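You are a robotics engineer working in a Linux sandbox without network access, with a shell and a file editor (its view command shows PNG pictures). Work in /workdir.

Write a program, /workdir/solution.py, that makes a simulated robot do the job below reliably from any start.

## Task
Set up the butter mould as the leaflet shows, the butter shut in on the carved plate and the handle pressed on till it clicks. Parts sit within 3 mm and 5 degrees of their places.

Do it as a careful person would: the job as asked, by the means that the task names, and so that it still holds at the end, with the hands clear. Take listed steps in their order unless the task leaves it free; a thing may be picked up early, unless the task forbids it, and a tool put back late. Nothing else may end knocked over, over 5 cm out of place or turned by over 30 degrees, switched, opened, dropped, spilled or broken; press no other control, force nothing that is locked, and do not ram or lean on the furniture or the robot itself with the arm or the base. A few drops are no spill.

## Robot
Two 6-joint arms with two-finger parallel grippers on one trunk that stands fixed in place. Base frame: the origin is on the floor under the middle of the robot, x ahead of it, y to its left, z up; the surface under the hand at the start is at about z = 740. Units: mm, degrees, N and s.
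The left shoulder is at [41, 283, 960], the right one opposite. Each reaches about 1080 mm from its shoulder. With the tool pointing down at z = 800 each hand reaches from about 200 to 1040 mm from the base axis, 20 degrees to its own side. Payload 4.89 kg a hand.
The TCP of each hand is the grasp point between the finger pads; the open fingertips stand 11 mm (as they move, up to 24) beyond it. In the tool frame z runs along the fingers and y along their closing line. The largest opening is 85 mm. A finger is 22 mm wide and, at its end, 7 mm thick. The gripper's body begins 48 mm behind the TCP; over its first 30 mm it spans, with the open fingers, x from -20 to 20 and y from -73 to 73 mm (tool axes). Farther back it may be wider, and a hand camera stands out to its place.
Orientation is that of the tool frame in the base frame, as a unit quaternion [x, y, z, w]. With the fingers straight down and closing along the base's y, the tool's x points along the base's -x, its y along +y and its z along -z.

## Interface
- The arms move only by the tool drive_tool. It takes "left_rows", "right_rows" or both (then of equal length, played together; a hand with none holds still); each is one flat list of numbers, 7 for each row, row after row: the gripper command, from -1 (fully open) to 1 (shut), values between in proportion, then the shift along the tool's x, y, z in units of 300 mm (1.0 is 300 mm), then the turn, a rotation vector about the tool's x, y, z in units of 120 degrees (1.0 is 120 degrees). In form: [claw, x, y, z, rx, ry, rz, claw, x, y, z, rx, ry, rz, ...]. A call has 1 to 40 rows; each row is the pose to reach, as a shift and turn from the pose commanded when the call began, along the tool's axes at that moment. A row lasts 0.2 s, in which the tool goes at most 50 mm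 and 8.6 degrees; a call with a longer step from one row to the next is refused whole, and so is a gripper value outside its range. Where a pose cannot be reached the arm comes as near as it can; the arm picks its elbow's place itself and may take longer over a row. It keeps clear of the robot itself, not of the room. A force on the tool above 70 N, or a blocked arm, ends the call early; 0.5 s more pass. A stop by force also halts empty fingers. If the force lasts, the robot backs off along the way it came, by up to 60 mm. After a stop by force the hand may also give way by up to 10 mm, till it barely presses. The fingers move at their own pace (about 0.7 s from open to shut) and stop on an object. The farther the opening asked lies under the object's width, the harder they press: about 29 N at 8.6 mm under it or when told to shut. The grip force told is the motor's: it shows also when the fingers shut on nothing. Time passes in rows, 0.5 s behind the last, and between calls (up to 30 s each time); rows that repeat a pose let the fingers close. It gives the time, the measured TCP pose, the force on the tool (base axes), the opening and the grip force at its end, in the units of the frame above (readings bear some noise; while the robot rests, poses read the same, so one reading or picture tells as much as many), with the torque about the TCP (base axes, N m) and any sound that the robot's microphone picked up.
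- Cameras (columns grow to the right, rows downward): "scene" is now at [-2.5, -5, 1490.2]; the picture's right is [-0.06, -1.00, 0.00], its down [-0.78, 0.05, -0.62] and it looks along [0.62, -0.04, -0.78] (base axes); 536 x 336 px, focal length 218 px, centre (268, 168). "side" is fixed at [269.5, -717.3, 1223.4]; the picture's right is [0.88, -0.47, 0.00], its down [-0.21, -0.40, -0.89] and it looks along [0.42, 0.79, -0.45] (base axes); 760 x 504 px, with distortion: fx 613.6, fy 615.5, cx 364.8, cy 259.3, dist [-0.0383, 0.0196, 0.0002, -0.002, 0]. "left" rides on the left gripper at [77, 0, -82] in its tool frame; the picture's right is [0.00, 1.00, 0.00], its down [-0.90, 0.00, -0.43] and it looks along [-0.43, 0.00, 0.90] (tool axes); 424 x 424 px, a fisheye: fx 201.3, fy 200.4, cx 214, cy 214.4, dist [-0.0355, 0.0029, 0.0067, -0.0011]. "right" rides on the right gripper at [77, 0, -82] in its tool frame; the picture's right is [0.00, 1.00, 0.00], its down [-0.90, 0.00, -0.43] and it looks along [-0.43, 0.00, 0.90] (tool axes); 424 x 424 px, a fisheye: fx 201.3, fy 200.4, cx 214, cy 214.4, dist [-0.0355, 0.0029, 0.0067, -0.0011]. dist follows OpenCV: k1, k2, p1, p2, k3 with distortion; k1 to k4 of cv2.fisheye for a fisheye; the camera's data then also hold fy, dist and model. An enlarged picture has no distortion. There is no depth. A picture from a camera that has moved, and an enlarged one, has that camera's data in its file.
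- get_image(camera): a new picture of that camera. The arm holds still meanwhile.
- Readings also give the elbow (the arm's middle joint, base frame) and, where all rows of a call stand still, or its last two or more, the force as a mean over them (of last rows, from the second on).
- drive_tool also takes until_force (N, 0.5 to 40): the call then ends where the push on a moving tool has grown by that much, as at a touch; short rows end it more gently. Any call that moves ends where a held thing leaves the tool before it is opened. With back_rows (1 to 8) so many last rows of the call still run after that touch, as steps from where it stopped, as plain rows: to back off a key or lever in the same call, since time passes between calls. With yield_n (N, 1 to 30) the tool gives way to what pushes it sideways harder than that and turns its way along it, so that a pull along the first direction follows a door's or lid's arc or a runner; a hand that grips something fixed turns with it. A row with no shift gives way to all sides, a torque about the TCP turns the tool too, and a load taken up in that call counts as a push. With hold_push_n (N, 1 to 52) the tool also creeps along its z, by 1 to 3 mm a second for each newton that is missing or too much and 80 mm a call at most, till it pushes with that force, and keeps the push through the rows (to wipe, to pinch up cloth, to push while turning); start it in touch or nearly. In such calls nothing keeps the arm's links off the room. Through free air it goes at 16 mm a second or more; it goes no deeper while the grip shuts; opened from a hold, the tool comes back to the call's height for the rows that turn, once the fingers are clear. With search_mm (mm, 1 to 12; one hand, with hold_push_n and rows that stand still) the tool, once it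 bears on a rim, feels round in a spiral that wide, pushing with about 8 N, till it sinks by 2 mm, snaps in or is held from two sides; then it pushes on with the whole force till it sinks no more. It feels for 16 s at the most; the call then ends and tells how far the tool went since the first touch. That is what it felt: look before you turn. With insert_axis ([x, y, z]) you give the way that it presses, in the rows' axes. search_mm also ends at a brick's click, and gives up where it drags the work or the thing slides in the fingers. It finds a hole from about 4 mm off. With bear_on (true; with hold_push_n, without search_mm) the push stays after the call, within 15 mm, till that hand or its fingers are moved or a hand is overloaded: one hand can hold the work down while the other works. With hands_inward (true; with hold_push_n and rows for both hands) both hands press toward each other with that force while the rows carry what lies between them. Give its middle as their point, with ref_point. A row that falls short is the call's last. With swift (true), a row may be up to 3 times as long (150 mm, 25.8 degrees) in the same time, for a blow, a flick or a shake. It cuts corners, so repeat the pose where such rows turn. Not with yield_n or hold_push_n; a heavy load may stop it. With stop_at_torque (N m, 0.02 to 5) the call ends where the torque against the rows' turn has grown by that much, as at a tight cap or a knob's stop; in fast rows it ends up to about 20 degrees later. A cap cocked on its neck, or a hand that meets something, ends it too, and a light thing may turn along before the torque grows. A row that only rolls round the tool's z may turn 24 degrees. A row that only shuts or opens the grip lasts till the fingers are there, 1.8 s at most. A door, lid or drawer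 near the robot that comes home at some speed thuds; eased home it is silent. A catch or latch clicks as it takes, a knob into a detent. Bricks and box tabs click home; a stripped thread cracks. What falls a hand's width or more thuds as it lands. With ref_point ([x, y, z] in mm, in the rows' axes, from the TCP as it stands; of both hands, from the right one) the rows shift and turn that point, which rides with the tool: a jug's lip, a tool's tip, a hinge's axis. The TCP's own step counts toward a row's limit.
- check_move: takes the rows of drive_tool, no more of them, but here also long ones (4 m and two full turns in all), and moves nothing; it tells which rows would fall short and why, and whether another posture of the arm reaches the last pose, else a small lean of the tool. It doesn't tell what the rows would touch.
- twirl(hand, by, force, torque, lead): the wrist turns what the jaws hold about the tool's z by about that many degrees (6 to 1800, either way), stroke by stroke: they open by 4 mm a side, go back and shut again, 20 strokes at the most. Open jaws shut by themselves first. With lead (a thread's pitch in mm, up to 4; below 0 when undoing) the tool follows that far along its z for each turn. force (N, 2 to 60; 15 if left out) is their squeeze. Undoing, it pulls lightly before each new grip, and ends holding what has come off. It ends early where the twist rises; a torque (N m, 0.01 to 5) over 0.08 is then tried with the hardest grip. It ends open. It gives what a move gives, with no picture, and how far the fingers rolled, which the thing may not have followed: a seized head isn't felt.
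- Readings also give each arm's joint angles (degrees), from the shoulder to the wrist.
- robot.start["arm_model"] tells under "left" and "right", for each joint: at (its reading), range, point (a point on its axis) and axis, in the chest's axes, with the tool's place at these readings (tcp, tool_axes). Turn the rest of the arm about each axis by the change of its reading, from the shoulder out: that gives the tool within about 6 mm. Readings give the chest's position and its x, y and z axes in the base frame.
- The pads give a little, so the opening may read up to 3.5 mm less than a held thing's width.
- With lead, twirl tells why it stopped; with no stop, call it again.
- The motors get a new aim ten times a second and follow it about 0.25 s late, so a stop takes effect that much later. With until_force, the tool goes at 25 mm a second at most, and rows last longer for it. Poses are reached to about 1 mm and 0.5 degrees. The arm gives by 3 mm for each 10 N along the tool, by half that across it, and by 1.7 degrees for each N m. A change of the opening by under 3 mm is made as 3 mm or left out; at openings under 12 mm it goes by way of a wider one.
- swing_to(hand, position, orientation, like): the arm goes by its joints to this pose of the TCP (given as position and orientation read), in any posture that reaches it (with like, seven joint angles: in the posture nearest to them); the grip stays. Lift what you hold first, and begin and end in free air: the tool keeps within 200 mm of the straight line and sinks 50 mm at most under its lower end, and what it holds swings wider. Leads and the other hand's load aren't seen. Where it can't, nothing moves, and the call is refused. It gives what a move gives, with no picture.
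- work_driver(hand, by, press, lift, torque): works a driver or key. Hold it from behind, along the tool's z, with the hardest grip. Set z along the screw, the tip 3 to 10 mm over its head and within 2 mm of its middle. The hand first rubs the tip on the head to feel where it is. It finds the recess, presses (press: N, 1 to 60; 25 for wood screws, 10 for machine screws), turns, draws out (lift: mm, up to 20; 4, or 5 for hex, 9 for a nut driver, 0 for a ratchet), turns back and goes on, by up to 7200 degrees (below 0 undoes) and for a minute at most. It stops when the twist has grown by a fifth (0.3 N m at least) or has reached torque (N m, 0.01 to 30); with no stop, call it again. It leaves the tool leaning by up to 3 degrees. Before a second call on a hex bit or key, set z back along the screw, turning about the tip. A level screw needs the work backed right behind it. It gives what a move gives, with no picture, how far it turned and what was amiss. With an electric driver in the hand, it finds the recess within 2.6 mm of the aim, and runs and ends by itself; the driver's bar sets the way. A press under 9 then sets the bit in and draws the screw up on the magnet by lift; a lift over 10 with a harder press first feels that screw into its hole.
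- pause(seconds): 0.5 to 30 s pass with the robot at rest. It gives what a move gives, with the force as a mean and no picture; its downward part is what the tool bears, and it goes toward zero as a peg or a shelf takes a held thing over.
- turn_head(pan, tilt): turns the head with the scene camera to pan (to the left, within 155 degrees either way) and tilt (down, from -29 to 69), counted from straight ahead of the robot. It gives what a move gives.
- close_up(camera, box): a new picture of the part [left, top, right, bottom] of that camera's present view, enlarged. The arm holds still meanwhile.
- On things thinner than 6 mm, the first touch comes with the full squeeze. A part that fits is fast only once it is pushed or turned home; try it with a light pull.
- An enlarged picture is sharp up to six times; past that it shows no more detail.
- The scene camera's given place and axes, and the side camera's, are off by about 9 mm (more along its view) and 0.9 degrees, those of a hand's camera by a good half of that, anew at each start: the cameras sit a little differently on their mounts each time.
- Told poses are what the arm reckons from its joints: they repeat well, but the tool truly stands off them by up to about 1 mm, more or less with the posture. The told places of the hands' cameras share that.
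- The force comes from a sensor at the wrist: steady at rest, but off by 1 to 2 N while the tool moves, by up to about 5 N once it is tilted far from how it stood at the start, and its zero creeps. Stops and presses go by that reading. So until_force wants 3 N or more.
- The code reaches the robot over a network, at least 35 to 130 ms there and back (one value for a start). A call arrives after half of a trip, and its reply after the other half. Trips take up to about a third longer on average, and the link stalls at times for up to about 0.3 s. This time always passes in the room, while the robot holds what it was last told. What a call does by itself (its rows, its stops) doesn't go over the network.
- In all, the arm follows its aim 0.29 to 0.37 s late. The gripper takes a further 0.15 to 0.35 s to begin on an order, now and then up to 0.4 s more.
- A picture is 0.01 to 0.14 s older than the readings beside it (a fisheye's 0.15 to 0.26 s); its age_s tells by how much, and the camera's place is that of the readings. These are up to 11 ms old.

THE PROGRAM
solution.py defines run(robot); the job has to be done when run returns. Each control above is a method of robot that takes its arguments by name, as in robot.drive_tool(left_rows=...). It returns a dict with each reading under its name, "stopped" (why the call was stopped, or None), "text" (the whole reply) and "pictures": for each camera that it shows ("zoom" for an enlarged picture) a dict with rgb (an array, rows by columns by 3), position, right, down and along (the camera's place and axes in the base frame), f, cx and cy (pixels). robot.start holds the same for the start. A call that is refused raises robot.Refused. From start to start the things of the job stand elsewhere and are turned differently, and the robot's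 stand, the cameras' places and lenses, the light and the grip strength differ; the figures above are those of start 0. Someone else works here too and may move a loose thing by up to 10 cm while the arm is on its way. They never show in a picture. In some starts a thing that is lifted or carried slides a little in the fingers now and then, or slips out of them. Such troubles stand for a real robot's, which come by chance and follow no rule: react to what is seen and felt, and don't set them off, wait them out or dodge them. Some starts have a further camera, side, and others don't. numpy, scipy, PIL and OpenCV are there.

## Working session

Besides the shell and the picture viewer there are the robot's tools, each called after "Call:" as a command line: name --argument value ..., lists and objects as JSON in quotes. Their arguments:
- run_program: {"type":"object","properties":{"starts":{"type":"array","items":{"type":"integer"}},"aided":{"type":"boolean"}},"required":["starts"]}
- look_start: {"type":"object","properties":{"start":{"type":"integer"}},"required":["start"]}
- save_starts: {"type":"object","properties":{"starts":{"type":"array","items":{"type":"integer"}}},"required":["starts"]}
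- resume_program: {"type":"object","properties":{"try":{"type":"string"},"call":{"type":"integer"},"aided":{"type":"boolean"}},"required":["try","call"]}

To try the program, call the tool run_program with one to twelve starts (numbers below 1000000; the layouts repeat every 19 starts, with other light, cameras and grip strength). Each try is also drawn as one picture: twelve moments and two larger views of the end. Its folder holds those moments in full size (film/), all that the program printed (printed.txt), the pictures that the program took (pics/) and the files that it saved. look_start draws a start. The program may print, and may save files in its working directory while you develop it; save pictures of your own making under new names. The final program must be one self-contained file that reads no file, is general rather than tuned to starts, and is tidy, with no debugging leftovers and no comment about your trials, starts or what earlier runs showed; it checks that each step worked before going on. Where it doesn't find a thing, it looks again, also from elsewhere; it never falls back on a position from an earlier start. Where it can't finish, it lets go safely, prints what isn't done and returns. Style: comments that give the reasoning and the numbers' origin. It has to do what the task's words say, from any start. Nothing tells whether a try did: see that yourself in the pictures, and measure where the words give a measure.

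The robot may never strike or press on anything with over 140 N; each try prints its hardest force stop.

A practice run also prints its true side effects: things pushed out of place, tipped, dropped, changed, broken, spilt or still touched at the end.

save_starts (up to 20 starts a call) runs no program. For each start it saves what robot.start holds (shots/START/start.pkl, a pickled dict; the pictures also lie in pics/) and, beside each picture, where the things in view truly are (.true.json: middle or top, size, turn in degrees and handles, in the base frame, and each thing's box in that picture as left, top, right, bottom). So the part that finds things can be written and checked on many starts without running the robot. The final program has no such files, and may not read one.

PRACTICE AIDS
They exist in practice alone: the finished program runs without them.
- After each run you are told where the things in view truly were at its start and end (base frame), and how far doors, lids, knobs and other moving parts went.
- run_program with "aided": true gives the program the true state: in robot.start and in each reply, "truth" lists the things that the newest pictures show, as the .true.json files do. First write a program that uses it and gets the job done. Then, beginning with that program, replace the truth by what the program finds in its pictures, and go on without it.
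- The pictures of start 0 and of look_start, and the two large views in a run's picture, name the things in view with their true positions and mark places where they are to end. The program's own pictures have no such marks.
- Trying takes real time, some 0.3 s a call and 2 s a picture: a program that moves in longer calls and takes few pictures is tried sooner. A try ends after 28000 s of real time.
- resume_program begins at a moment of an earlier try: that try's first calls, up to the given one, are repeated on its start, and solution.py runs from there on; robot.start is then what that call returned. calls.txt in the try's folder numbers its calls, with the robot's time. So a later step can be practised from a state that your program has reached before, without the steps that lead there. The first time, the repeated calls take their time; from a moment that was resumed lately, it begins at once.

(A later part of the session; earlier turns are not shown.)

```bash
cd /workdir && cat src/d_hand.py src/e_plan.py
```

```text
# ---------------------------------------------------------------- one hand

APPROACH = 50       # mm back along the fingers before and after a grip; the deepest grip is 22
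RELEASE = 14        # mm by which the fingers open to let go


class Trouble(Exception):
    """A step that did not work."""


class Arm:
    """The arm's kinematics, to tell beforehand whether a pose can be held with room to spare."""

    def __init__(self, start, name):
        model = start["arm_model"][name]
        chest = pose(start["chest position"], np.array(start["chest axes"]).T)
        used = np.linalg.norm(model["axis"], axis=1) > 0.5
        self.axes = unit(np.array(model["axis"])[used] @ chest[:3, :3].T)
        self.points = apply(chest, model["point"])[used]
        self.tool = chest @ pose(model["tcp"], Rotation.from_matrix(np.array(model["tool_axes"]).T).as_matrix())
        self.at, self.limits = np.array(model["at"])[used], np.array(model["range"])[used]
        self.known = {}

    def forward(self, angles):
        """The tool's pose, and each joint's point and axis."""
        T, points, axes = np.eye(4), [], []
        turns = Rotation.from_rotvec(self.axes * np.radians(angles - self.at)[:, None]).as_matrix()
        for point, axis, R in zip(self.points, self.axes, turns):
            points.append(apply(T, point))
            axes.append(T[:3, :3] @ axis)
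            T = T @ pose(point - R @ point, R)
        return T @ self.tool, np.array(points), np.array(axes)

    def solve(self, goal):
        """Joint angles for the goal in the posture of the start, or None."""
        angles = self.at
        for target in line(self.tool, goal, 150, 30) + [goal] * 6:
            T, points, axes = self.forward(angles)
            error = np.r_[(target - T)[:3, 3] / 300, untwist(target @ inv(T))[3:]]
            J = np.c_[np.cross(axes, T[:3, 3] - points) / 300, axes].T
            angles = angles + np.degrees(np.linalg.solve(J.T @ J + 1e-3 * np.eye(6), J.T @ error))
        return angles if np.linalg.norm(error) < 0.005 else None

    def knuckles(self, goal):
        """Middles of the wrist's housings with the tool at the goal; None if that is out of easy reach."""
        key = tuple(np.round(np.r_[goal[:3, 3] / 6, goal[:3, 1] * 20, goal[:3, 2] * 20]))
            self.known[key], angles = None, self.solve(goal)
            # 12 degrees short of a straight elbow leave 6 mm of reach to spare.
            if (angles is not None and 25 < angles[4] < 155
                    and (angles > self.limits[:, 0] + 12).all() and (angles < self.limits[:, 1] - 12).all()):
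                T, points, axes = self.forward(angles)
                wrist = points[4] + axes[4] * ((points[5] - points[4]) @ axes[4])
                self.known[key] = np.array([0.25 * points[2] + 0.75 * points[3], points[3], points[4], wrist])


class Hand:
    """One arm with its gripper and camera."""

    def __init__(self, robot, name):
        self.robot, self.name = robot, name
        self.side = 1 if name == "left" else -1
        self.arm = Arm(robot.start, name)
        # The part in the fingers, its pose in the tool's frame, and its width between the pads.
        self.load, self.held, self.width = None, None, 0
        self.read(robot.start)
        self.aim, self.asked, self.at_rest = self.pose, 85, True
        self.lens = robot.start["pictures"][name]
        self.told_mount = inv(self.pose) @ pose(self.lens["position"], camera_axes(self.lens))
        self.mount, self.white, self.slab = self.told_mount, None, None

    def read(self, reply):
        def get(key):
            return np.array(reply[f"{self.name}_{key}"], float)

        self.reply = reply
        self.pose = pose(get("position"), Rotation.from_quat(get("orientation")).as_matrix())
        self.gap, self.squeeze = float(get("finger_gap")), float(get("finger_force"))
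        # After a stop, or short of a pose that is out of reach, the robot counts on from where it is.
        if reply.get("stopped") or "out of reach" in reply.get("text", ""):
            self.aim = self.pose
        if self.load:
            self.load.T = self.pose @ self.held
            if not self.holds():
                part, self.load = self.load, None
                raise Trouble(f"the {part.kind.name} slipped out of the fingers")

    def holds(self):
        """Whether the part is between the fingers; with pads that give, the gap reads up to 3.5 mm under its width."""
        return self.gap > self.width - 4.5 and self.squeeze > 0.7

    def rows(self, poses):
        """The rows for these poses; they count from the pose last commanded."""
        claw = np.clip(1 - 2 * self.asked / 85, -1, 1)
        steps = [untwist(inv(self.aim) @ T) for T in poses]
        return [float(v) for x in steps for v in (claw, *x[:3] / 300, *np.degrees(x[3:]) / 120)]

    def drive(self, poses, **options):
        """Runs through the poses; tells whether something stopped the hand on the way."""
        self.at_rest = False
        while poses:
            poses = line(self.aim, poses[0]) + poses[1:]
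            # A call takes 40 rows, and a rotation vector is only of use well under half a turn.
            count = next((i for i, T in enumerate(poses[:40]) if apart(self.aim, T)[1] > 150), 40)
            batch, poses = poses[:count], poses[count:]
            reply = self.robot.drive_tool(**{f"{self.name}_rows": self.rows(batch)}, **options)
            self.aim = batch[-1]
            self.read(reply)
            if reply["stopped"]:
                return True
        return False

    def can_follow(self, *goals):
        """Asks the robot, which also knows where its own body and its other arm are."""
        poses = [T for a, b in zip((self.aim, *goals), goals) for T in line(a, b, 300, 50)]
        return "fall short" not in self.robot.check_move(**{f"{self.name}_rows": self.rows(poses)})["text"]

    def go(self, *goals, step=45.0, rest=True):
        """A move through free air; with rest, the arm stands still enough for a picture at its end."""
        for retries in range(3, -1, -1):
            # The repeat of each goal keeps the arm from cutting the corner.
            legs = [line(a, b, step) + [b] for a, b in zip((self.aim, *goals), goals)]
            if not self.drive([T for leg in legs for T in leg] + [goals[-1]] * (2 if rest else 0)):
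                break
            # The robot also reports a loss when the thing only shifts in the fingers.
            if not retries or "left the tool" not in self.reply["stopped"]:
                raise Trouble(f"the {self.name} hand was stopped on its way")
            goals = goals[np.argmin([min(sum(apart(self.pose, T)) for T in leg) for leg in legs]):]
        distance, degrees = apart(self.pose, goals[-1])
        if distance > 12 or degrees > 5:
            self.aim = self.pose
            raise Trouble(f"the {self.name} hand could not get to its place")
        if rest:
            # The arm ignores up to 1 mm of its aim; more than that is an error left by a stop.
            self.aim = self.aim @ twist(untwist(inv(self.aim) @ self.pose) * (1 if distance > 1 else 0.5))
            self.at_rest = True

    def feel(self, *goals, newtons, step=3.0):
        """Goes by the goals till it meets this force; tells whether it was stopped."""
        return self.drive([T for a, b in zip((self.aim, *goals), goals) for T in line(a, b, step, 1.5) + [b]],
                          until_force=newtons)

    def grip(self, gap):
        self.asked = gap
        # The first finger to touch may nudge the thing, which the robot takes for losing it.
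        for _ in range(3):
            if not self.drive([self.aim]):
                break

    def grip_softly(self, span):
        """Butter pushes back with 1.4 N a mm and dents from 7 N on; 2.6 mm under its width hold it well.

        The fingers move in steps of 3 mm or more, so the last step is kept longer than that."""
        last = self.width - 2.6
        for gap in (span + 2, *np.arange(span - 2.6, last + 3, -3.2), last):
            self.grip(gap)
            if self.squeeze > 2.2:
                break

    def let_go(self):
        self.load = None
        self.grip(min(85, self.gap + RELEASE))
        self.go(backed(self.aim, APPROACH), step=20, rest=False)

    def settle(self):
        """Lets the arm come to rest, as a picture is up to 0.26 s older than its readings."""
        if not self.at_rest:
            self.read(self.robot.pause(seconds=0.5))
            self.at_rest = True

    def view(self, points, mount=None):
        """An enlarged picture that takes in these points."""
        self.settle()
        mount = self.mount if mount is None else mount
        pixels = project(self.lens, self.pose @ mount, points)
        # Past 60 degrees off the axis an undistorted picture is stretched beyond use.
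        size = np.array(self.lens["rgb"].shape[1::-1])
        low = np.clip(pixels.min(0), 0.1 * size, 0.8 * size)
        high = np.clip(pixels.max(0), low + 0.1 * size, 0.9 * size)
        picture = self.robot.close_up(camera=self.name, box=[int(v) for v in (*low, *high)])["pictures"]["zoom"]
        # The camera's axes are told ten times finer than the tool's.
        tool = pose(self.pose[:3, 3], camera_axes(picture) @ self.told_mount[:3, :3].T)
        self.pose = tool
        return View(picture, tool @ mount, [(gripper(round(self.gap), False), tool)], self.white)


# ---------------------------------------------------------------- planning

LIFT = 30           # mm straight up after a grip, which clears the racks
HOVER = 22          # mm over the first possible touch, in case the part has slid down in the fingers
CLEARANCE = 1.5     # mm between the fingers and what is not to be gripped; the arm is true to about 1
SLACK = 6           # mm that a part may be let go higher than planned, if it sits deeper in the fingers


class Room:
    """The (shape, pose) things that a hand and its load have to keep clear of."""

    def __init__(self, things):
        self.things = things
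        self.clouds = [apply(T, shape.points) for shape, T in things]
        self.bounds = [(cloud.min(0) - (6, 6, 200), cloud.max(0) + 6) for cloud in self.clouds]

    def touches(self, shape, T, margin):
        """Convex solids overlap only where an edge of one runs through the other."""
        cloud = apply(T, shape.points)
        low, high = cloud.min(0) - margin, cloud.max(0) + margin
        for thing, theirs, (a, b) in zip(self.things, self.clouds, self.bounds):
            if (a < high).all() and (b > low).all():
                mine = cloud[((cloud > a - margin) & (cloud < b + margin)).all(1)]
                theirs = theirs[((theirs > low) & (theirs < high)).all(1)]
                if (depth_in([thing], mine) > -margin).any() or (depth_in([(shape, T)], theirs) > -margin).any():
                    return True
        return False

    def admits(self, hand, T):
        """Whether the arm reaches the pose with its wrist (62 mm about each housing) in free air."""
        knuckles = hand.arm.knuckles(T)
        return knuckles is not None and depth_in(self.things, knuckles).max() < -62 - 10

    def route(self, hand, goal):
        """Waypoints to the goal, as low as is safe, since what slips out should not fall far."""
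        fingers = gripper(round(max(hand.gap, hand.asked)))

        def free(a, b):
            poses = [T for T in line(a, b, 15, 6) if min(apart(T, end)[0] for end in (hand.aim, goal)) > 20]
            return not any(self.touches(fingers, T, 10)
                           or hand.load and self.touches(hand.load.kind.shape, T @ hand.held, 14) for T in poses)

        def aloft(T, z, inward):
            """Over T; nearer to the shoulder where the arm is too short for that."""
            way = unit((hand.arm.points[1] - T[:3, 3]) * (1, 1, 0))
            tries = (moved(T, (z - T[2, 3]) * Z + d * way) for d in range(inward, 200, 10))
            return next((U for U in tries if hand.arm.knuckles(U) is not None), T)

        if not hand.load and free(hand.aim, goal):
            return [goal]
        # If the hand is closer to something than the margins allow, straight up is still the best way out.
        for first, rise, inward in itertools.product((0, 1), range(0, 260, 20), (0, 60)):
            z = max(hand.aim[2, 3], goal[2, 3]) + rise
            way = [hand.aim, aloft(hand.aim, z, inward), aloft(goal, z, inward), goal]
            if all(free(a, b) for a, b in zip(way[first:], way[first + 1:])):
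                return way[1:]
        raise Trouble(f"the {hand.name} hand has no clear way")


@cache
def grasps(kind, grip):
    """The ways to hold a part by one pair of faces: tool poses in its frame, and a cost for a poor hold."""
    shape, (axis, width, middle) = kind.shape, grip
    axis = np.eye(3)["xyz".index(axis)]
    plane, span = np.array([X, np.cross(X, axis)]), np.arange(-150, 151)
    faces = [depth_in([(shape, np.eye(4))], grid(span, span) @ plane + (middle + side * (width / 2 - 1.2)) * axis) > 0
             for side in (-1, 1)]
    faces = np.logical_and(*faces).reshape(len(span), -1)
    # Each point stands for 5.5 mm2. The last row stays free: in a deeper grip the palm hides a wall's far end.
    pad = grid(np.linspace(-9.6, 9.6, 8), [0], np.arange(-1, -24, -2.0))
    tools, costs = [], []
    for degrees in range(0, 360, 6):
        x = turn(axis, degrees) @ X
        R = np.c_[x, axis, np.cross(x, axis)]
        across, _, deep = np.abs(shape.points @ R).max(0)
        tips = grid(np.arange(-(across // 9), across // 9 + 1) * 9, [middle],
                    np.arange(-(deep // 2), deep // 2 + 1) * 2) @ R.T
        cells = np.round((tips[:, None] + pad @ R.T) @ plane.T).astype(int) - span[0]
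        touch = faces[cells[..., 0], cells[..., 1]]
        good = (touch.sum(1) > 10) & ~touch[:, pad[:, 2] < -22].any(1)
        tips, touch = tips[good], touch[good]
        contact = touch @ pad / touch.sum(1)[:, None]
        # A hold far from the centre of mass lets the part turn between the pads.
        lever = np.linalg.norm(np.cross(tips + contact @ R.T - shape.core.mean(0), axis), axis=1)
        cost = 2 * np.exp(-5.5 * touch.sum(1) / 200) + (lever / (15 if kind.soft else 50)) ** 2 + contact[:, 2] / 200
        for flip in (np.eye(3), turn(Z, 180)):
            tools += [pose(tip - tip_reach(width) * R[:, 2], R @ flip) for tip in tips]
            costs += list(cost)
    return np.array(tools), np.array(costs)


def steps_to_upright(kind, up):
    """How many times a part with this side up has to be set down before it stands as in the mould.

    The fingers can't span its length, so it is only ever turned about y or z, a quarter at a time."""
    if (abs(up[2]) if kind.soft else up[2]) > 0.75:
        return 0
    return 1 if (up[2] > -0.5 if kind.round else abs(up[0]) > 0.75) else 2


def resting_side(kind, up):
    """The side that comes up when a part held with this side up is let go on a flat top."""
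    return max((rest @ R for rest in kind.rests for R in kind.likenesses), key=lambda side: side @ up)


@dataclass
class Transfer:
    """One pick and place: to the seat, or else to a free spot, to turn the part over or fetch it nearer."""
    hand: Hand
    to_seat: bool
    pick: np.ndarray     # the tool's pose
    held: np.ndarray     # the part's pose in the tool's frame
    up: np.ndarray       # the side of the part that is to end up on top
    roll: float          # degrees by which the pads meet the part askew
    width: float         # of the part between the pads, once they lie flat on it
    span: float          # of the part along the closing line, as it lies
    opening: int


class Planner:
    """Finds the cheapest transfers that take a part at pose T to its seat, or a step toward that."""

    def __init__(self, kind, T, seat, room, spots):
        self.kind, self.T, self.seat, self.room, self.spots = kind, T, seat, room, spots

    def aims(self, up):
        """(to the seat or not, the side to end on top, the cost of the steps still to come)."""
        kind, steps = self.kind, steps_to_upright(self.kind, up)
        sides = [Z, resting_side(kind, X), resting_side(kind, -X)] + ([] if kind.round else [-Z])
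        return ([(True, side, 0) for side in ([Z, -Z] if kind.soft else [Z])]
                + [(False, side, 2.5 + 2.5 * steps_to_upright(kind, side))
                   for side in sides if steps_to_upright(kind, side) < steps]
                + [(False, resting_side(kind, up), 3.5 + 2.5 * steps)])

    def options(self):
        """(cost, the part's pose, the tool's in its frame, width, roll, aim), the cheapest first."""
        kind, found = self.kind, []
        variants = [(self.T @ pose(R=spin), 0, grip) for grip in kind.grips
                    for spin in (kind.likenesses if kind.round else [np.eye(3)])]
        if not kind.round:
            # At the end of the arm's reach the pads may have to meet the part askew: good for a fetch only.
            variants += [(self.T, roll, kind.grips[0]) for roll in range(-32, 33, 8) if roll]
        for T, roll, grip in variants:
            tools, poor = grasps(kind, grip)
            # Askew, one face lies lower, and its finger has to reach that much deeper.
            tools = tools @ pose((0, 0, grip[1] / 2 * np.sin(np.radians(abs(roll)))))
            tools[:, :3] = Rotation.from_rotvec(np.radians(roll) * tools[:, :3, 0]).as_matrix() @ tools[:, :3]

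            def lean(up, spare):
                """The tool's lean with this side of the part up; endless where it reaches far under the part."""
                local = up @ tools[:, :3]
                lowest = local[:, 3] + (local[:, :3] @ gripper(grip[1]).hull.T).min(1)
                clear = (lowest > (kind.shape.points @ up).min() + spare) & (np.abs(local[:, 1]) < 0.6)
                return np.where(clear, np.degrees(np.arccos(np.clip(-local[:, 2], -1, 1))), np.inf)

            picking = lean(T[2, :3], -8)
            # With the camera toward the robot the wrist is in the middle of its range.
            base = poor + abs(roll) / 10 + 0.5 * (picking / 30) ** 2 + 0.15 * tools[:, :3, 0] @ T[0, :3]
            for to_seat, up, extra in self.aims(T[2, :3])[-1 if roll else 0:]:
                placing = lean(up, CLEARANCE)
                cost = base + extra + (1.2 if to_seat else 0.2) * (placing / 30) * (placing / 30 + 0.4)
                usable = (picking < 63) & (placing < (41 if to_seat else 63))
                found += [(cost[i], T, tools[i], grip[1], roll, to_seat, up) for i in np.flatnonzero(usable)]
        return sorted(found, key=lambda option: option[0])

    def can_release(self, tool, width):
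        return not any(self.room.touches(gripper(round(width) + wider), backed(tool, d), CLEARANCE)
                       for wider, d in ((RELEASE, 0), (0, 0), (RELEASE, 25), (RELEASE, APPROACH)))

    def fall(self, place, width, most):
        """How far above its place the tool has to stop for the fingers to open freely; None if too far."""
        return next((rise for rise in range(most + 1) if self.can_release(moved(place, rise * Z), width)), None)

    def goals(self, hand, to_seat, up, held, width, start, slack=0):
        """Poses of the part in which the hand that holds it so can set it down; the handiest first."""
        kind, G = self.kind, inv(held)
        if to_seat:
            groups = [[T for T in (self.seat @ pose(R=R) for R in kind.likenesses) if T[2, :3] @ up > 0.9]]
        else:
            foot = (kind.shape.points @ up).min()
            groups = ([pose(spot - foot * Z, turn(Z, a) @ swing(up, Z)) for a in range(0, 360, 30)]
                      for spot in self.spots)
        for group in groups:
            for T in sorted(group, key=lambda T: abs(yaw_of(T @ G)) + 0.6 * abs(yaw_of(T @ G) - yaw_of(start))):
                if (self.can_release(moved(T @ G, (to_seat * kind.fall + slack) * Z), width)
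                        and all(self.room.admits(hand, moved(T @ G, rise * Z))
                                for rise in (to_seat * kind.fall, to_seat * kind.entry + HOVER))):
                    yield T

    def transfers(self, hands):
        shape = self.kind.shape
        itself, fits_in_hand = Room([(shape, np.eye(4))]), {}
        for _, T, G, width, roll, to_seat, up in self.options():
            pick, span = T @ G, round(np.ptp(shape.points @ G[:3, 1])) if roll else width
            if G.tobytes() not in fits_in_hand:
                fits_in_hand[G.tobytes()] = not itself.touches(gripper(span + 2), G, -0.5)
            if not fits_in_hand[G.tobytes()] or self.room.touches(gripper(span), pick, CLEARANCE):
                continue
            able = [hand for hand in hands
                    if all(self.room.admits(hand, U) for U in (pick, backed(pick, APPROACH), moved(pick, LIFT * Z)))]
            openings = (opening for opening in (min(85, span + 24), span + 10) if span + 10 <= opening <= 85
                        and not any(self.room.touches(gripper(opening), backed(pick, d), 1.5) for d in (0, 25, 50)))
            opening = next(openings, None) if able else None
            for hand in able if opening else ():
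                if next(self.goals(hand, to_seat, up, inv(G), width, pick), None) is not None:
                    yield Transfer(hand, to_seat, pick, inv(G), up, roll, width, span, opening)
```

```bash
cd /workdir && cat src/f_job.py
```

```text
# ---------------------------------------------------------------- knowing where things are

BEARINGS = (-35, 35)        # degrees; two views this far apart fix a part's height and tilt
ALL_ROUND = (-75, 0, 75)    # for a part that may lie any way up, and half hidden
LEVELS = 9                  # from the table up to the top of the presser


@dataclass(eq=False)
class Part:
    kind: Kind
    seat: np.ndarray             # in the slab's frame
    T: np.ndarray = None         # where it was last seen
    home: np.ndarray = None      # where it was last taken from
    missed: tuple = ()           # the tool's poses at picks that failed
    done: bool = False


def ring(centre, radius):
    return centre + radius * np.array([turn(Z, degrees) @ X for degrees in range(0, 360, 30)])


class Workplace:
    """The two hands and what is known of the things on the table."""

    def __init__(self, robot):
        self.robot = robot
        self.hands = [Hand(robot, "left"), Hand(robot, "right")]
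        self.parts = [Part(kind, seat) for kind, seat in STEPS]
        self.slab, self.slab_seen, self.fixed, self.busy = None, True, {}, None

    def things(self, without=None):
        parts = [(part.kind.shape, part.T) for part in self.parts if part.T is not None and part is not without]
        return list(self.fixed.items()) + parts

    def call_out(self, hand):
        """Only one hand is over the table at a time."""
        if self.busy not in (None, hand):
            self.park(self.busy)
        self.busy = hand

    def travel(self, hand, goal):
        self.call_out(hand)
        way = Room(self.things(hand.load)).route(hand, goal)
        hand.go(*way, step=25 if hand.load and hand.load.kind.soft else 45)

    def park(self, hand):
        """High up before its own shoulder, a hand is clear of the table and of the other arm's work."""
        self.busy = None
        self.travel(hand, pose((450, hand.side * 400, 1100), DOWN))
        self.busy = None

    def hands_for(self, point):
        """Both hands, the one on that side first; in the middle the one that is already out."""
        return sorted(self.hands, key=lambda hand: -hand.side * point[1] - 150 * (hand is self.busy))

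    def look(self, centre, radius, bearings, hands=None):
        """Pictures of the ring about the centre, from above and from each of these bearings."""
        room, views = Room(self.things()), []
        for bearing in bearings:
            # 15 degrees of pitch swing the fingers out of the picture; more of it lengthens the reach.
            for rise, yaw, pitch, hand in itertools.product((0, 50, 110), (bearing, bearing / 3), (15, 30),
                                                            hands or self.hands_for(centre)):
                R = tool_down(yaw, pitch)
                eye = centre + (140 + radius + rise) * (turn(Z, yaw) @ (-np.tan(np.radians(pitch + 13)), 0, 1))
                T = pose(eye - R @ hand.mount[:3, 3], R)
                if room.admits(hand, T) and not room.touches(gripper(85), T, 25):
                    hand.asked = 85
                    self.travel(hand, T)
                    views.append(hand.view(ring(centre, radius + 25)))
                    break
        return views

    # ---- the slab and the cameras

    def slab_guesses(self):
        """Where the slab may be by the head camera; if it isn't there, the head looks about."""
        for head in (None, (0, 55), (30, 50), (-30, 50)):
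            if head:
                self.robot.turn_head(pan=head[0], tilt=head[1])
            picture = self.robot.get_image(camera="scene")["pictures"]["scene"]
            view = View(picture, pose(picture["position"], camera_axes(picture)))
            # The table is at about 740, and the slab lies on a board of 12 mm.
            yield next(candidates([view], MARBLE_SLAB, (), np.array([650, 0, 752]), 450, tilt=0))

    def find_slab(self):
        """Finds the slab, and by it how each hand's camera sits on its mount and what it takes for white."""
        for guess in self.slab_guesses():
            slab = self.spot_slab(guess)
            if slab is not None:
                self.furnish(slab)
                if all(self.calibrate(hand) for hand in sorted(self.hands, key=lambda h: h is not self.busy)):
                    return
        raise Trouble("the slab was not found")

    def spot_slab(self, guess):
        """The slab's rough pose by its white, if it is within 110 mm of the guess."""
        views = [view.only(WHITE) for view in self.look(guess[:3, 3], 160, (0,))]
        if not views:
            return None
        rough = next(candidates(views, MARBLE_SLAB, (), apply(guess, (0, 0, BOARD_Z)), 110, tilt=0))
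        slab = fit(views, SLAB, rough, freedom=(10, 10, 10, 0.5, 0.5, 5), reach=25)
        if support(views, SLAB, slab, within=3) < 0.5:
            return None
        yaw = np.degrees(np.arctan(slab[1, 0] / slab[0, 0]))
        return pose((*slab[:2, 3], guess[2, 3]), turn(Z, yaw))

    def calibrate(self, hand):
        """Three yaws part the camera's shift from its tilt. Over the slab, its flanks can't mislead the fit."""
        views = []
        for yaw, pitch, height in ((75 * hand.side, -25, 190), (0, 12, 160), (-75 * hand.side, 12, 180)):
            R = tool_down(yaw, pitch)
            eye = self.slab[:3, 3] + (-30, -40 * np.sin(np.radians(yaw)), height)
            self.travel(hand, pose(eye - R @ hand.told_mount[:3, 3], R))
            views.append(hand.view(SLAB.around(self.slab, 20), hand.told_mount))
        error, slab = fit_mount(views, self.slab)
        if support(views, SLAB, slab) < 0.8:
            return False
        marble = apply(slab, grid((-50, 50), np.arange(-80, 81, 4), (0,)))
        hand.white = np.median(np.vstack([sample(view.rgb, view.pixels(marble)[None])[0] for view in views]), 0)
        hand.mount, hand.slab = hand.told_mount @ error, slab
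        self.furnish(slab)
        return True

    def furnish(self, slab):
        """The slab and the room that is to be kept free about it, till board and leaflet have been seen."""
        self.slab = slab
        self.fixed = {shape: slab @ pose(place) for shape, place in (
            (SLAB, (0, 0, 0)), (TABLE, (0, 0, TABLE_Z)), (BOARD, (50, 0, TABLE_Z)),
            (LEAFLET, (270, 0, TABLE_Z)), (COUNTER, (370, -628, TABLE_Z)))}

    def sight_slab(self, hand, views, others):
        """Each posture has its own error of about 1 mm, so a part is set against the slab in the same pictures."""
        others = [thing for thing in others if thing[0] is not SLAB]
        slab = fit(views, SLAB, hand.slab, others, freedom=(3, 3, 0.5, 0.05, 0.05, 1), reach=4)
        self.slab_seen = support(views, SLAB, slab, others) > 0.4
        if not self.slab_seen:
            raise Trouble("the slab is not where it was")
        self.shift_slab(slab)

    def shift_slab(self, slab):
        for part in self.parts:
            if part.done:
                part.T = slab @ inv(self.slab) @ part.T
        self.slab = self.fixed[SLAB] = slab

    def follow_slab(self):
        """Finds the slab again after it has been moved. Walls on it may hide much of its white."""
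        views = self.look(self.slab[:3, 3], 190, ALL_ROUND)
        others = [thing for thing in self.things() if thing[0] in (TABLE, BOARD)]
        rough = next(candidates(views, MARBLE_SLAB, (), apply(self.slab, (0, 0, BOARD_Z)), 130, tilt=0))
        rough = rough if rough[:3, 0] @ self.slab[:3, 0] > 0 else rough @ pose(R=turn(Z, 180))
        slab = fit(views, SLAB, rough, others, freedom=(9, 9, 0.5, 0.05, 0.05, 5), reach=6)
        if support(views, SLAB, slab, others) > 0.4:
            shift = slab @ inv(self.busy.slab)
            for hand in self.hands:
                hand.slab = shift @ hand.slab
            self.shift_slab(slab)

    # ---- the parts

    def survey(self, bearings):
        """Pictures of the table's four quarters, each by the hand on its side."""
        views = []
        for hand in sorted(self.hands, key=lambda hand: hand is not self.busy):
            for x, order in ((-150, 1), (100, -1)):
                views += self.look(apply(self.slab, (x, hand.side * 150, BOARD_Z)), 165, bearings[::order], [hand])
        return views

    def place_fixture(self, views, shape, reach, yaws):
        """Finds the board or the leaflet within this reach of where it is expected."""
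        _, T = max((slide(views, shape, self.fixed[shape] @ pose(R=turn(Z, yaw)), (), (X, Y), reach, 5)
                    for yaw in yaws), key=lambda pair: pair[0])
        T = fit(views, shape, T, freedom=(9, 9, 0.1, 0.02, 0.02, 3), reach=6)
        if support(views, shape, T, within=2.5) > 0.35:
            self.fixed[shape] = T

    def place_leaflet(self, views):
        """Its white tells its foot from the board's far edge, and its sides from the lines printed on it."""
        self.place_fixture(views + [view.only(WHITE) for view in views], LEAFLET, 110, range(-12, 13, 3))
        strip = grid((4, 10, 16), np.arange(-208, 209, 4)) @ ((0.7, 0, 1), Y)

        def whiteness(T):
            points = apply(T, strip)
            return sum((sample(view.tint(WHITE), view.pixels(points)[None])[0] - 0.2) @ view.shows(points)
                       for view in views)

        self.fixed[LEAFLET] = max((self.fixed[LEAFLET] @ pose(y * Y) for y in range(-120, 121, 3)), key=whiteness)

    def take_stock(self):
        """Where everything is, roughly; the parts are looked at closely when their turn comes."""
        views = self.survey(BEARINGS)
        self.place_fixture(views, BOARD, 60, (-3, 0, 3))
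        self.place_leaflet(views)
        self.fixed.update({rack: self.fixed[BOARD] @ T for rack, T in RACKS.items()})
        walls = [part for part in self.parts if part.kind in (LONG_SIDE, SHORT_END)]
        for part, slot in zip(walls, SLOTS):
            part.T = self.fixed[BOARD] @ slot
        for part in self.parts:
            if part not in walls:
                # Astride the board's edge a part tilts by up to 30 degrees. Any other way up is left to find().
                others, foot = self.things(part), apply(self.slab, (0, 0, TABLE_Z))
                guesses = candidates(views, part.kind, others, foot, 330, levels=2, tilt=35)
                part.T = next(iter(locate(views, part.kind, guesses, others)), None)

    def search(self, part, views, centre, radius, known):
        """The poses in which the part may be within the radius, the likeliest first. The known ones are tried too."""
        if not views:
            return []
        others, foot = self.things(part), np.r_[centre[:2], self.slab[2, 3] + TABLE_Z]
        guesses = itertools.chain(known, candidates(views, part.kind, others, foot, radius, LEVELS))
        return locate(views, part.kind, guesses, others)

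    def inspect(self, part, rough, bearings):
        """Looks closely at where the part should be; tells whether it is there."""
        kind, others = part.kind, self.things(part)
        part.T = rough
        views = self.look(rough[:3, 3], np.linalg.norm(kind.shape.points, axis=1).max(), bearings)
        part.T = None
        T = fit(views, kind.shape, slide(views, kind.shape, rough, others, (X, Y), 6)[1], others, reach=3)
        if certainty(views, kind, T, others) < 1.1 or sticks_in(kind.shape, T, others):
            T = next(iter(self.search(part, views, rough[:3, 3], 25, [rough, T])), None)
        if T is None or certainty(views, kind, T, others) < 0.85:
            return False
        if kind.round:
            # Its spin can't be seen; the grips count on a level y axis.
            y = unit(np.cross(Z + 1e-3 * X, T[:3, 2]))
            T = pose(T[:3, 3], np.c_[np.cross(y, T[:3, 2]), y, T[:3, 2]])
        part.T = T
        if np.linalg.norm((T - self.slab)[:2, 3]) < 70:
            self.sight_slab(self.busy, views, self.things())
        return True

    def find(self, part):
        """Looks at the part closely. If it is not where it was: around there, then over the whole table."""
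        last, shape = part.T, part.kind.shape
        if last is not None and would_rest(shape, last, self.things(part)) and self.inspect(part, last, BEARINGS):
            return True
        part.T = None
        known = [T for T in (last, part.home, self.slab @ part.seat) if T is not None]
        for near in (True, False)[last is None:]:
            centre = np.r_[(last if near else self.slab)[:2, 3], self.slab[2, 3] + BOARD_Z]
            views = self.look(centre, 150, ALL_ROUND) if near else self.survey(ALL_ROUND)
            for rough in self.search(part, views, centre, 150 if near else 330, known)[:2]:
                if self.inspect(part, rough, ALL_ROUND):
                    return True
        print(f"The {part.kind.name} was not found.")
        return False

    def free_spots(self, part):
        """Level places with room for the hand about them, the roomiest and nearest first."""
        spots = apply(self.slab, grid(np.arange(-260, 150, 30), np.arange(-230, 231, 30), (BOARD_Z - 1,)))
        outside = (np.abs(apply(inv(self.fixed[BOARD]), spots)[:, :2]) - (150, 300)).max(1)
        spots[:, 2] += np.where(outside < 0, 1, 1 + TABLE_Z - BOARD_Z)
        others = [apply(T, shape.points) for shape, T in self.things(part) if shape not in (TABLE, BOARD)]
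        room = cKDTree(np.vstack(others)[:, :2]).query(spots[:, :2])[0]
        room = np.minimum(room, np.abs(outside) + 30)
        # At 600 mm from the robot the hand can lean every way.
        cost = (np.maximum(130 - room, 0) * 4 + np.abs(np.linalg.norm(spots[:, :2], axis=1) - 600)
                + 0.3 * np.linalg.norm(spots - part.T[:3, 3], axis=1))
        return [spots[i] for i in np.argsort(cost) if room[i] > 80][:8]
```

```bash
cd /workdir && cat src/g_work.py; cat build.py devrun.py chk.py calls.py ed.py
```

```text
# ---------------------------------------------------------------- the job

# A long side has half a mm of play lengthwise. If one corner catches the groove's end, it turns in the fingers
# and jams. So it dips the other corner in first, slides that to its end of the groove, and only then comes level.
CORNER = pose((-75, 0, -34))
DIP = [CORNER @ pose((along, 0, up), turn(Y, -tilt)) @ inv(CORNER)
       for along, up, tilt in ((4, 15, 4), (4, 5, 4), (-2, 5, 4), (-2, 5, 0), (0, 4, 0))]


class Job(Workplace):
    """Puts the parts in their seats, in the leaflet's order."""

    clicked = False

    def seat_of(self, part):
        """In the base frame. The presser has 1 mm of play, and the handle has to follow it."""
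        if part.kind is PRESSER_HANDLE:
            presser = self.parts[self.parts.index(part) - 1]
            return moved(self.slab @ part.seat, (presser.T - self.slab @ presser.seat)[:3, 3] * (1, 1, 0))
        return self.slab @ part.seat

    def in_seat(self, part, higher=0.0):
        """Within the task's 3 mm and 5 degrees; the pictures tell this to about 0.5 mm."""
        seat = self.slab @ part.seat
        x, y, z = (part.T - seat)[:3, 3]
        return np.hypot(x, y) < 3 and -3 < z < 3 + higher and part.kind.degrees(part.T, seat) < 5

    def planner(self, part):
        return Planner(part.kind, part.T, self.seat_of(part), Room(self.things(part)), self.free_spots(part))

    def plan(self, part):
        transfers = (transfer for transfer in self.planner(part).transfers(self.hands_for(part.T[:3, 3]))
                     if all(sum(apart(transfer.pick, T)) > 15 for T in part.missed))
        for transfer in itertools.islice(transfers, 40):
            self.call_out(transfer.hand)
            if transfer.hand.can_follow(backed(transfer.pick, APPROACH), transfer.pick):
                return transfer
        raise Trouble(f"there is no way to take the {part.kind.name}")

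    # ---- taking

    def pick_up(self, part, transfer):
        hand, kind, others = transfer.hand, part.kind, self.things(part)
        hand.asked, part.T = transfer.opening, transfer.pick @ transfer.held
        self.travel(hand, backed(transfer.pick, APPROACH))
        # The last look is by the hand that grips, and shows whether the part has been moved meanwhile.
        views = [hand.view(kind.shape.around(part.T, 10))]
        T = fit(views, kind.shape, part.T, others, (2, 2, 1, 1, 1, 0.01 if kind.round else 1.5), 4, np.eye(3))
        if certainty(views, kind, T, others) < 0.85:
            raise Trouble(f"the {kind.name} is no longer where it was")
        part.T, part.home, pick = T, T, T @ inv(transfer.held)
        part.missed += (transfer.pick,)
        if hand.feel(backed(pick, APPROACH - 8), pick, newtons=8, step=5):
            if apart(hand.pose, pick)[0] > 3:
                raise Trouble(f"the fingers met something on their way to the {kind.name}")
            hand.go(backed(hand.aim, 3), rest=False)
        hand.width = transfer.width
        if kind.soft:
            hand.grip_softly(transfer.span)
        else:
            hand.grip(0)
        if not hand.holds() or hand.gap > transfer.span + 3:
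            raise Trouble(f"the fingers did not close on the {kind.name} as they should")
        hand.load, hand.held, part.missed = part, transfer.held, ()
        hand.go(moved(hand.aim, LIFT * Z), step=12)
        self.sight_load(hand, transfer.roll)

    def sight_load(self, hand, roll=0):
        """Finds how the part sits in the fingers. Between the pads it can only slide and turn in their plane,
        unless they met it askew by this roll, which their squeeze may have undone."""
        part, kind = hand.load, hand.load.kind
        shape, others = kind.shape, self.things(part)
        if kind.soft and abs(hand.gap - 45) < 4:
            shape = butter(hand.gap)         # it is as narrow as the fingers squeeze it
        views = [hand.view(shape.around(hand.pose @ hand.held, 15))]
        tool, (place, R) = hand.pose, (hand.held[:3, 3], hand.held[:3, :3])
        starts = (tool @ pose(R=turn(Y, pitch)) @ pose(place, turn(X, share * roll) @ R)
                  for pitch in (0, -4, 4, -8, 8, -13, 13, -19, 19) for share in ((0, 0.5, 1) if roll else (0,)))
        slid = sorted((slide(views, shape, T, others, tool[:3, [0, 2]].T, 14) for T in starts), key=lambda s: -s[0])
        freedom = (5, 0.7, 5, 1, 6, 1) if abs(R[1]).max() > 0.997 and not roll else (5, 3, 5, 8, 6, 3)
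        fits = [fit(views, shape, T, others, freedom, 3, tool[:3, :3])
                for T in (tool @ hand.held, *(T for _, T in slid[:5]))]
        # A slide is the exception, a turn all the more, so they have to show in edges and colour.
        T = max(fits, key=lambda T: evidence(views, shape, T, others)[1] + 60 * colour_match(views, kind, T, others)
                - np.dot((0.3, 1), apart(T, tool @ hand.held)))
        if support(views, shape, T, others) < 0.45:
            raise Trouble(f"the {kind.name} is not in the fingers as it was")
        part.T, hand.held = T, inv(tool) @ T

    # ---- setting down

    def carry(self, hand, to_seat, up):
        """Takes the load to over its seat or a free spot, and gives the pose that it is to have there."""
        kind = hand.load.kind
        goal = next(self.planner(hand.load).goals(hand, to_seat, up, hand.held, hand.gap, hand.aim, SLACK), None)
        if goal is None:
            raise Trouble(f"the {kind.name} can't be set down as it is held")
        self.travel(hand, moved(goal @ inv(hand.held), (to_seat * kind.entry + HOVER) * Z))
        return goal

    def set_down(self, hand, up):
        """Sets the load on a free spot, with this side up."""
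        part, goal = hand.load, self.carry(hand, False, up)
        with suppress(Trouble):
            self.sight_load(hand)
        place = goal @ inv(hand.held)
        fall = self.planner(part).fall(place, hand.gap, 3 * SLACK) or 0
        # Butter would be dented by a push that the wrist can feel, so it goes by sight alone.
        hand.feel(moved(place, (fall + (0.5 if part.kind.soft else -3)) * Z), newtons=4)
        part.T = goal
        hand.let_go()

    def insert(self, hand, up):
        """Lowers the load into its seat by sight, and tries again from just above if it stops short."""
        part, kind = hand.load, hand.load.kind
        way_round = inv(self.seat_of(part)) @ self.carry(hand, True, up)

        def sight():
            """The tool's pose with the part in its seat."""
            self.sight_load(hand)
            self.sight_slab(hand, [hand.view(SLAB.around(self.slab, 6))], self.things())
            return self.seat_of(part) @ way_round @ inv(hand.held)

        place = sight()
        # Slots and chamfers catch a part from 2 mm off, so these nudges cover errors of twice that.
        for nudge in ((0, 0, 0), (0, 0, 0), (1.5, 1.5, 0), (-1.5, -1.5, 0), (1.5, -1.5, 0), (-1.5, 1.5, 0)):
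            above = moved(place, (kind.entry + 6) * Z)
            hand.go(moved(hand.aim, max(0, above[2, 3] - hand.aim[2, 3]) * Z), above, step=15)
            place = moved(sight(), nudge)
            fall = self.planner(part).fall(place, hand.gap, kind.fall + SLACK)
            if fall is None:
                break
            way = ([place @ hand.held @ T @ inv(hand.held) for T in DIP] if kind is LONG_SIDE
                   else [moved(place, (kind.entry + 3) * Z)])
            # The butter and what goes on top of it are only laid down; the rest is pushed home.
            hand.feel(*way, moved(place, (fall if kind.fall else -2.5) * Z),
                      newtons=4 if kind.fall or kind.round else 10)
            place = sight()
            if self.in_seat(part, higher=fall + 1.5 * kind.round):
                part.T = self.seat_of(part) @ way_round
                return hand.let_go()
        raise Trouble(f"the {kind.name} did not go into its seat")

    def recover(self):
        """After a trouble: sets down what is still held, and takes the hand back into free air."""
        hand = self.busy
        if hand is None:
            return
        with suppress(Trouble):
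            if hand.load:
                hand.go(moved(hand.aim, HOVER * Z), step=15)
                self.set_down(hand, resting_side(hand.load.kind, hand.load.T[2, :3]))
                return
        with suppress(Trouble):
            if hand.load:
                hand.feel(moved(hand.aim, ((self.slab - hand.aim)[2, 3] + TABLE_Z) * Z), newtons=4)
        with suppress(Trouble):
            hand.let_go()

    # ---- the whole

    def put_in(self, part):
        """Looks, takes and sets down, till the part is seen in its seat. An overturned wall needs four rounds."""
        part.done = False
        for _ in range(12):
            try:
                if not self.slab_seen:
                    self.follow_slab()
                if not self.find(part):
                    break
                # Before it clicks, the handle stands 1.5 mm higher on its peg.
                if self.in_seat(part, higher=1.5 * part.kind.round):
                    part.done = True
                    return
                transfer = self.plan(part)
                self.pick_up(part, transfer)
                (self.insert if transfer.to_seat else self.set_down)(transfer.hand, transfer.up)
            except Trouble as trouble:
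                print(f"Looking again, as {trouble}.")
                self.recover()
        raise Trouble(f"the {part.kind.name} could not be put in its seat")

    def press(self, handle):
        """The click takes 17 N. Butter gives way to that slowly, so the press is a short one with shut fingers.

        The arm gives 3 mm for each 10 N and lags its aim, hence the depth that is asked."""
        above = pose(handle.T[:3, 3] + (21 + tip_reach(0) + 12) * Z, DOWN)
        hand = self.hands_for(above[:3, 3])[0]
        hand.asked = 0
        self.travel(hand, above)
        for depth in (18, 21, 24):
            if not hand.feel(moved(above, -18 * Z), newtons=3, step=2):
                break
            hand.settle()
            touch = moved(above, (hand.pose - above)[2, 3] * Z)
            hand.drive([moved(touch, -depth * Z)] * 2 + [moved(touch, Z)] * 3)
            self.clicked = "snap" in hand.reply["text"]
            hand.go(above, step=15)
            if self.clicked:
                return
        raise Trouble("the handle did not click")

    def astray(self):
        """The parts that are put in and in sight, but no longer in their seats."""
        views = self.look(apply(self.slab, (0, 0, 45)), 80, BEARINGS)
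        with suppress(Trouble):
            self.sight_slab(self.busy, views, self.things())
        astray = []
        for part in self.parts:
            if part.done and part.kind not in (CARVED_PLATE, BUTTER_PAT):
                shape, others = part.kind.shape, self.things(part)
                part.T = fit(views, shape, part.T, others, (2, 2, 2, 2, 2, 2), 3)
                if support(views, shape, part.T, others) < 0.4 or not self.in_seat(part):
                    astray.append(part)
        return astray

    def work(self):
        for hand in self.hands:
            self.park(hand)
        self.find_slab()
        self.take_stock()
        for part in self.parts:
            if part.kind is BUTTER_PAT:
                # This is the last moment at which a wall can still be put right.
                for wall in self.astray():
                    self.put_in(wall)
            self.put_in(part)
        self.press(self.parts[-1])
        for part in self.astray():
            part.done = False

    def finish(self):
        """Leaves the hands empty and clear, and tells what is not done."""
        if self.busy:
            if self.busy.load:
                self.recover()
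            with suppress(Trouble):
                self.park(self.busy)
        undone = [f"the {part.kind.name} is not in its seat" for part in self.parts if not part.done]
        undone += [] if self.clicked else ["the handle is not pressed on"]
        print(f"Not done: {'; '.join(undone)}." if undone else "The mould is set up and the handle has clicked.")


def run(robot):
    job = Job(robot)
    try:
        job.work()
    except (Trouble, robot.Refused) as trouble:
        print(f"Stopping, as {trouble}.")
    job.finish()
import sys,glob
extra=sys.argv[1:]
s=''.join(open(f).read() for f in sorted(glob.glob('/workdir/src/*.py')))
if extra: s+="\nimport sys; sys.path.insert(0,'/workdir')\n"+''.join(open(f).read() for f in extra)
open('/workdir/solution.py','w').write(s)
def eul(T): return np.r_[T[:3,3],Rotation.from_matrix(T[:3,:3]).as_euler('xyz',degrees=True)]
def fmt(T): return 'None' if T is None else '['+' '.join('%.1f'%v for v in eul(T))+']'
np.set_printoptions(precision=2,suppress=True,linewidth=200)
import time, traceback
_view=Hand.view
def view(self,*a,**k):
    v=_view(self,*a,**k); self.robot.marks.append(dict(tag=self.robot.tag,call=len(self.robot.log),camera=v.camera,tool=v.hand[0][1],gap=self.gap,white=self.white,name=self.name,held=self.held,
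        parts=[None if p.T is None else p.T.copy() for p in JOB[0].parts],slab=JOB[0].slab)); return v
Hand.view=view
JOB=[]; LAST={}
def _log(job,*a):
    r=job.robot
    with open('log.txt','a') as f: print('%3d %5.0f'%(len(r.log),r.clock),*a,file=f)
def _wrap(name,after=None):
    f=getattr(Job,name)
    def g(self,*a,**k):
        old=self.robot.tag; self.robot.tag=old+'/'+name; t=time.process_time(); LAST.clear() if name in('inspect','sight_load','sight_slab') else 0
        try:
            out=f(self,*a,**k)
            if after: _log(self,name,after(self,out,*a),'cpu %.0f'%(time.process_time()-t))
            return out
        except Trouble as e:
            _log(self,name,'TROUBLE',e,_last()); NT[0]+=1
            if NT[0]>LIMIT: raise Enough()
            raise
        finally: self.robot.tag=old
    setattr(Job,name,g)
def _spy(name):
    f=globals()[name]
    def g(*a,**k):
        out=f(*a,**k); LAST[name[:3]]=round(float(out),2); return out
    globals()[name]=g
_spy('support'); _spy('colour_match')
_cm=colour_match
def colour_match(views,kind,T,others=()):
    LAST['_']=(views,kind,T,others); return _cm(views,kind,T,others)
def _last():
    d=dict(LAST)
    if '_' in d:
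        views,kind,T,o=d.pop('_'); P=apply(T,kind.shape.core); c=[]
        for v in views:
            Q=P[v.shows(P,o)]
            if len(Q): c+=list(np.log(sample(blur(v.rgb.astype(np.float32),1),v.pixels(Q)[None])[0]/v.white+.01))
        if c:
            c=np.array(c); d['rgb']=' '.join('%.2f'%x for x in np.percentile(np.c_[c[:,0]-c[:,1],c[:,2]-c[:,1],c[:,1]],[15,85],axis=0).T.ravel())
    return d
class Enough(Exception): pass
NT=[0]; LIMIT=5
def _rel(j,p): 
    if p.T is None: return 'None'
    e=inv(j.slab@p.seat)@p.T
    return 'seat'+fmt(e) if np.linalg.norm(e[:2,3])<25 else fmt(p.T)
_wrap('calibrate',lambda j,o,h:f'{h.name} {o} {fmt(inv(h.told_mount)@h.mount)} slab {fmt(j.slab)} white {h.white}')
def _stock(j,o):
    j.robot.marks.append(dict(tag='state',slab=j.slab,fixed=[j.fixed[BOARD],j.fixed[LEAFLET]]))
    return f'board {fmt(inv(j.slab)@j.fixed[BOARD])} leaflet {fmt(inv(j.slab)@j.fixed[LEAFLET])} '+' '.join(p.kind.name+fmt(p.T) for p in j.parts if p.kind not in(LONG_SIDE,SHORT_END))
_wrap('take_stock',_stock)
_wrap('inspect',lambda j,o,p,*a:f'{p.kind.name} {o} {_rel(j,p)} {_last()}')
_wrap('find'); _wrap('search',lambda j,o,p,*a:p.kind.name+' '.join(fmt(T) for T in o[:3])); _wrap('follow_slab',lambda j,o:fmt(j.slab))
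_wrap('plan',lambda j,t,p:f'{t.hand.name} seat={t.to_seat} up={t.up} roll={t.roll} w={t.width} open={t.opening} lean={angle(t.pick[:3,2],-Z):.0f} yaw={yaw_of(t.pick):.0f} held={fmt(t.held)}')
_wrap('pick_up',lambda j,o,p,t:f'gap {t.hand.gap} {t.hand.squeeze} N')
_wrap('sight_load',lambda j,o,h,*a:f'held {fmt(h.held)} {_rel(j,h.load)} {_last()} F {h.reply[h.name+"_force"][2]} sq {h.squeeze}')
_wrap('sight_slab',lambda j,o,h,*a:f'{fmt(inv(h.slab)@j.slab)} {_last()}' )
_wrap('insert',lambda *a:''); _wrap('set_down',lambda *a:''); _wrap('recover',lambda *a:''); _wrap('press',lambda j,*a:j.clicked)
_wrap('astray',lambda j,o:[p.kind.name for p in o]+[_rel(j,p) for p in j.parts if p.done])
_init=Job.__init__
def init(self,robot): JOB[:]=[self]; _init(self,robot)
Job.__init__=init
_run=run
def run(robot):
    import harness
    robot=harness.Rec(robot); robot.tag=''
    try: (globals().get('job') or _run)(robot)
    except Enough: print('ENOUGH')
    except Exception: print(traceback.format_exc())
    robot.save()
# chk.py run...: summary of logs
import sys,glob,re
for n in sys.argv[1:]:
    f=(glob.glob(f'/workdir/runs/{n}*/log.txt')+glob.glob(f'/workdir/runs/{n}*/printed.txt'))[0]; print('==',f)
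    for l in open(f):
        l=l.rstrip()
        if re.search(r'sight_slab \[|pick_up gap|(insert|recover|set_down)  cpu|^Looking',l): continue
        m=re.search(r"'sup': ([\d.]+)",l); c=re.search(r"'col': ([\d.]+)",l)
        if 'TROUBLE' not in l and m and float(m[1])>=0.85 and not(c and float(c[1])<0.7) and re.search(r'sight_load|inspect .* seat\[',l): continue
        print(l[:230])
# calls.py run first last
exec(open('load.py').read())
r=rec(sys.argv[1])
for i in range(int(sys.argv[2]),int(sys.argv[3])+1):
    name,kw,rep=r['log'][i-1]
    hs=[h for h in('left','right') if h+'_rows' in kw or kw.get('camera')==h] or ['left','right']
    if name in('drive_tool','pause'):
        for h in hs:
            T=pose(rep[h+'_position'],Rotation.from_quat(rep[h+'_orientation']).as_matrix()); l,y=lean_and_yaw(T[:3,:3])
            print(i,name,'%.1f'%rep['clock'],h,len(kw.get(h+'_rows',[]))//7,{k:v for k,v in kw.items() if 'rows' not in k},T[:3,3],np.degrees(l[:2]),round(y),'F',rep[h+'_force'],'T',rep[h+'_torque'],rep[h+'_finger_gap'],rep[h+'_finger_force'],rep['stopped'] or '')
    else: print(i,name)
def sub(f,a,b):
    import glob
    f=glob.glob('/workdir/src/%s*'%f)[0] if len(f)==1 else f
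    s=open(f).read(); assert s.count(a)==1,(f,a,s.count(a)); open(f,'w').write(s.replace(a,b))
```

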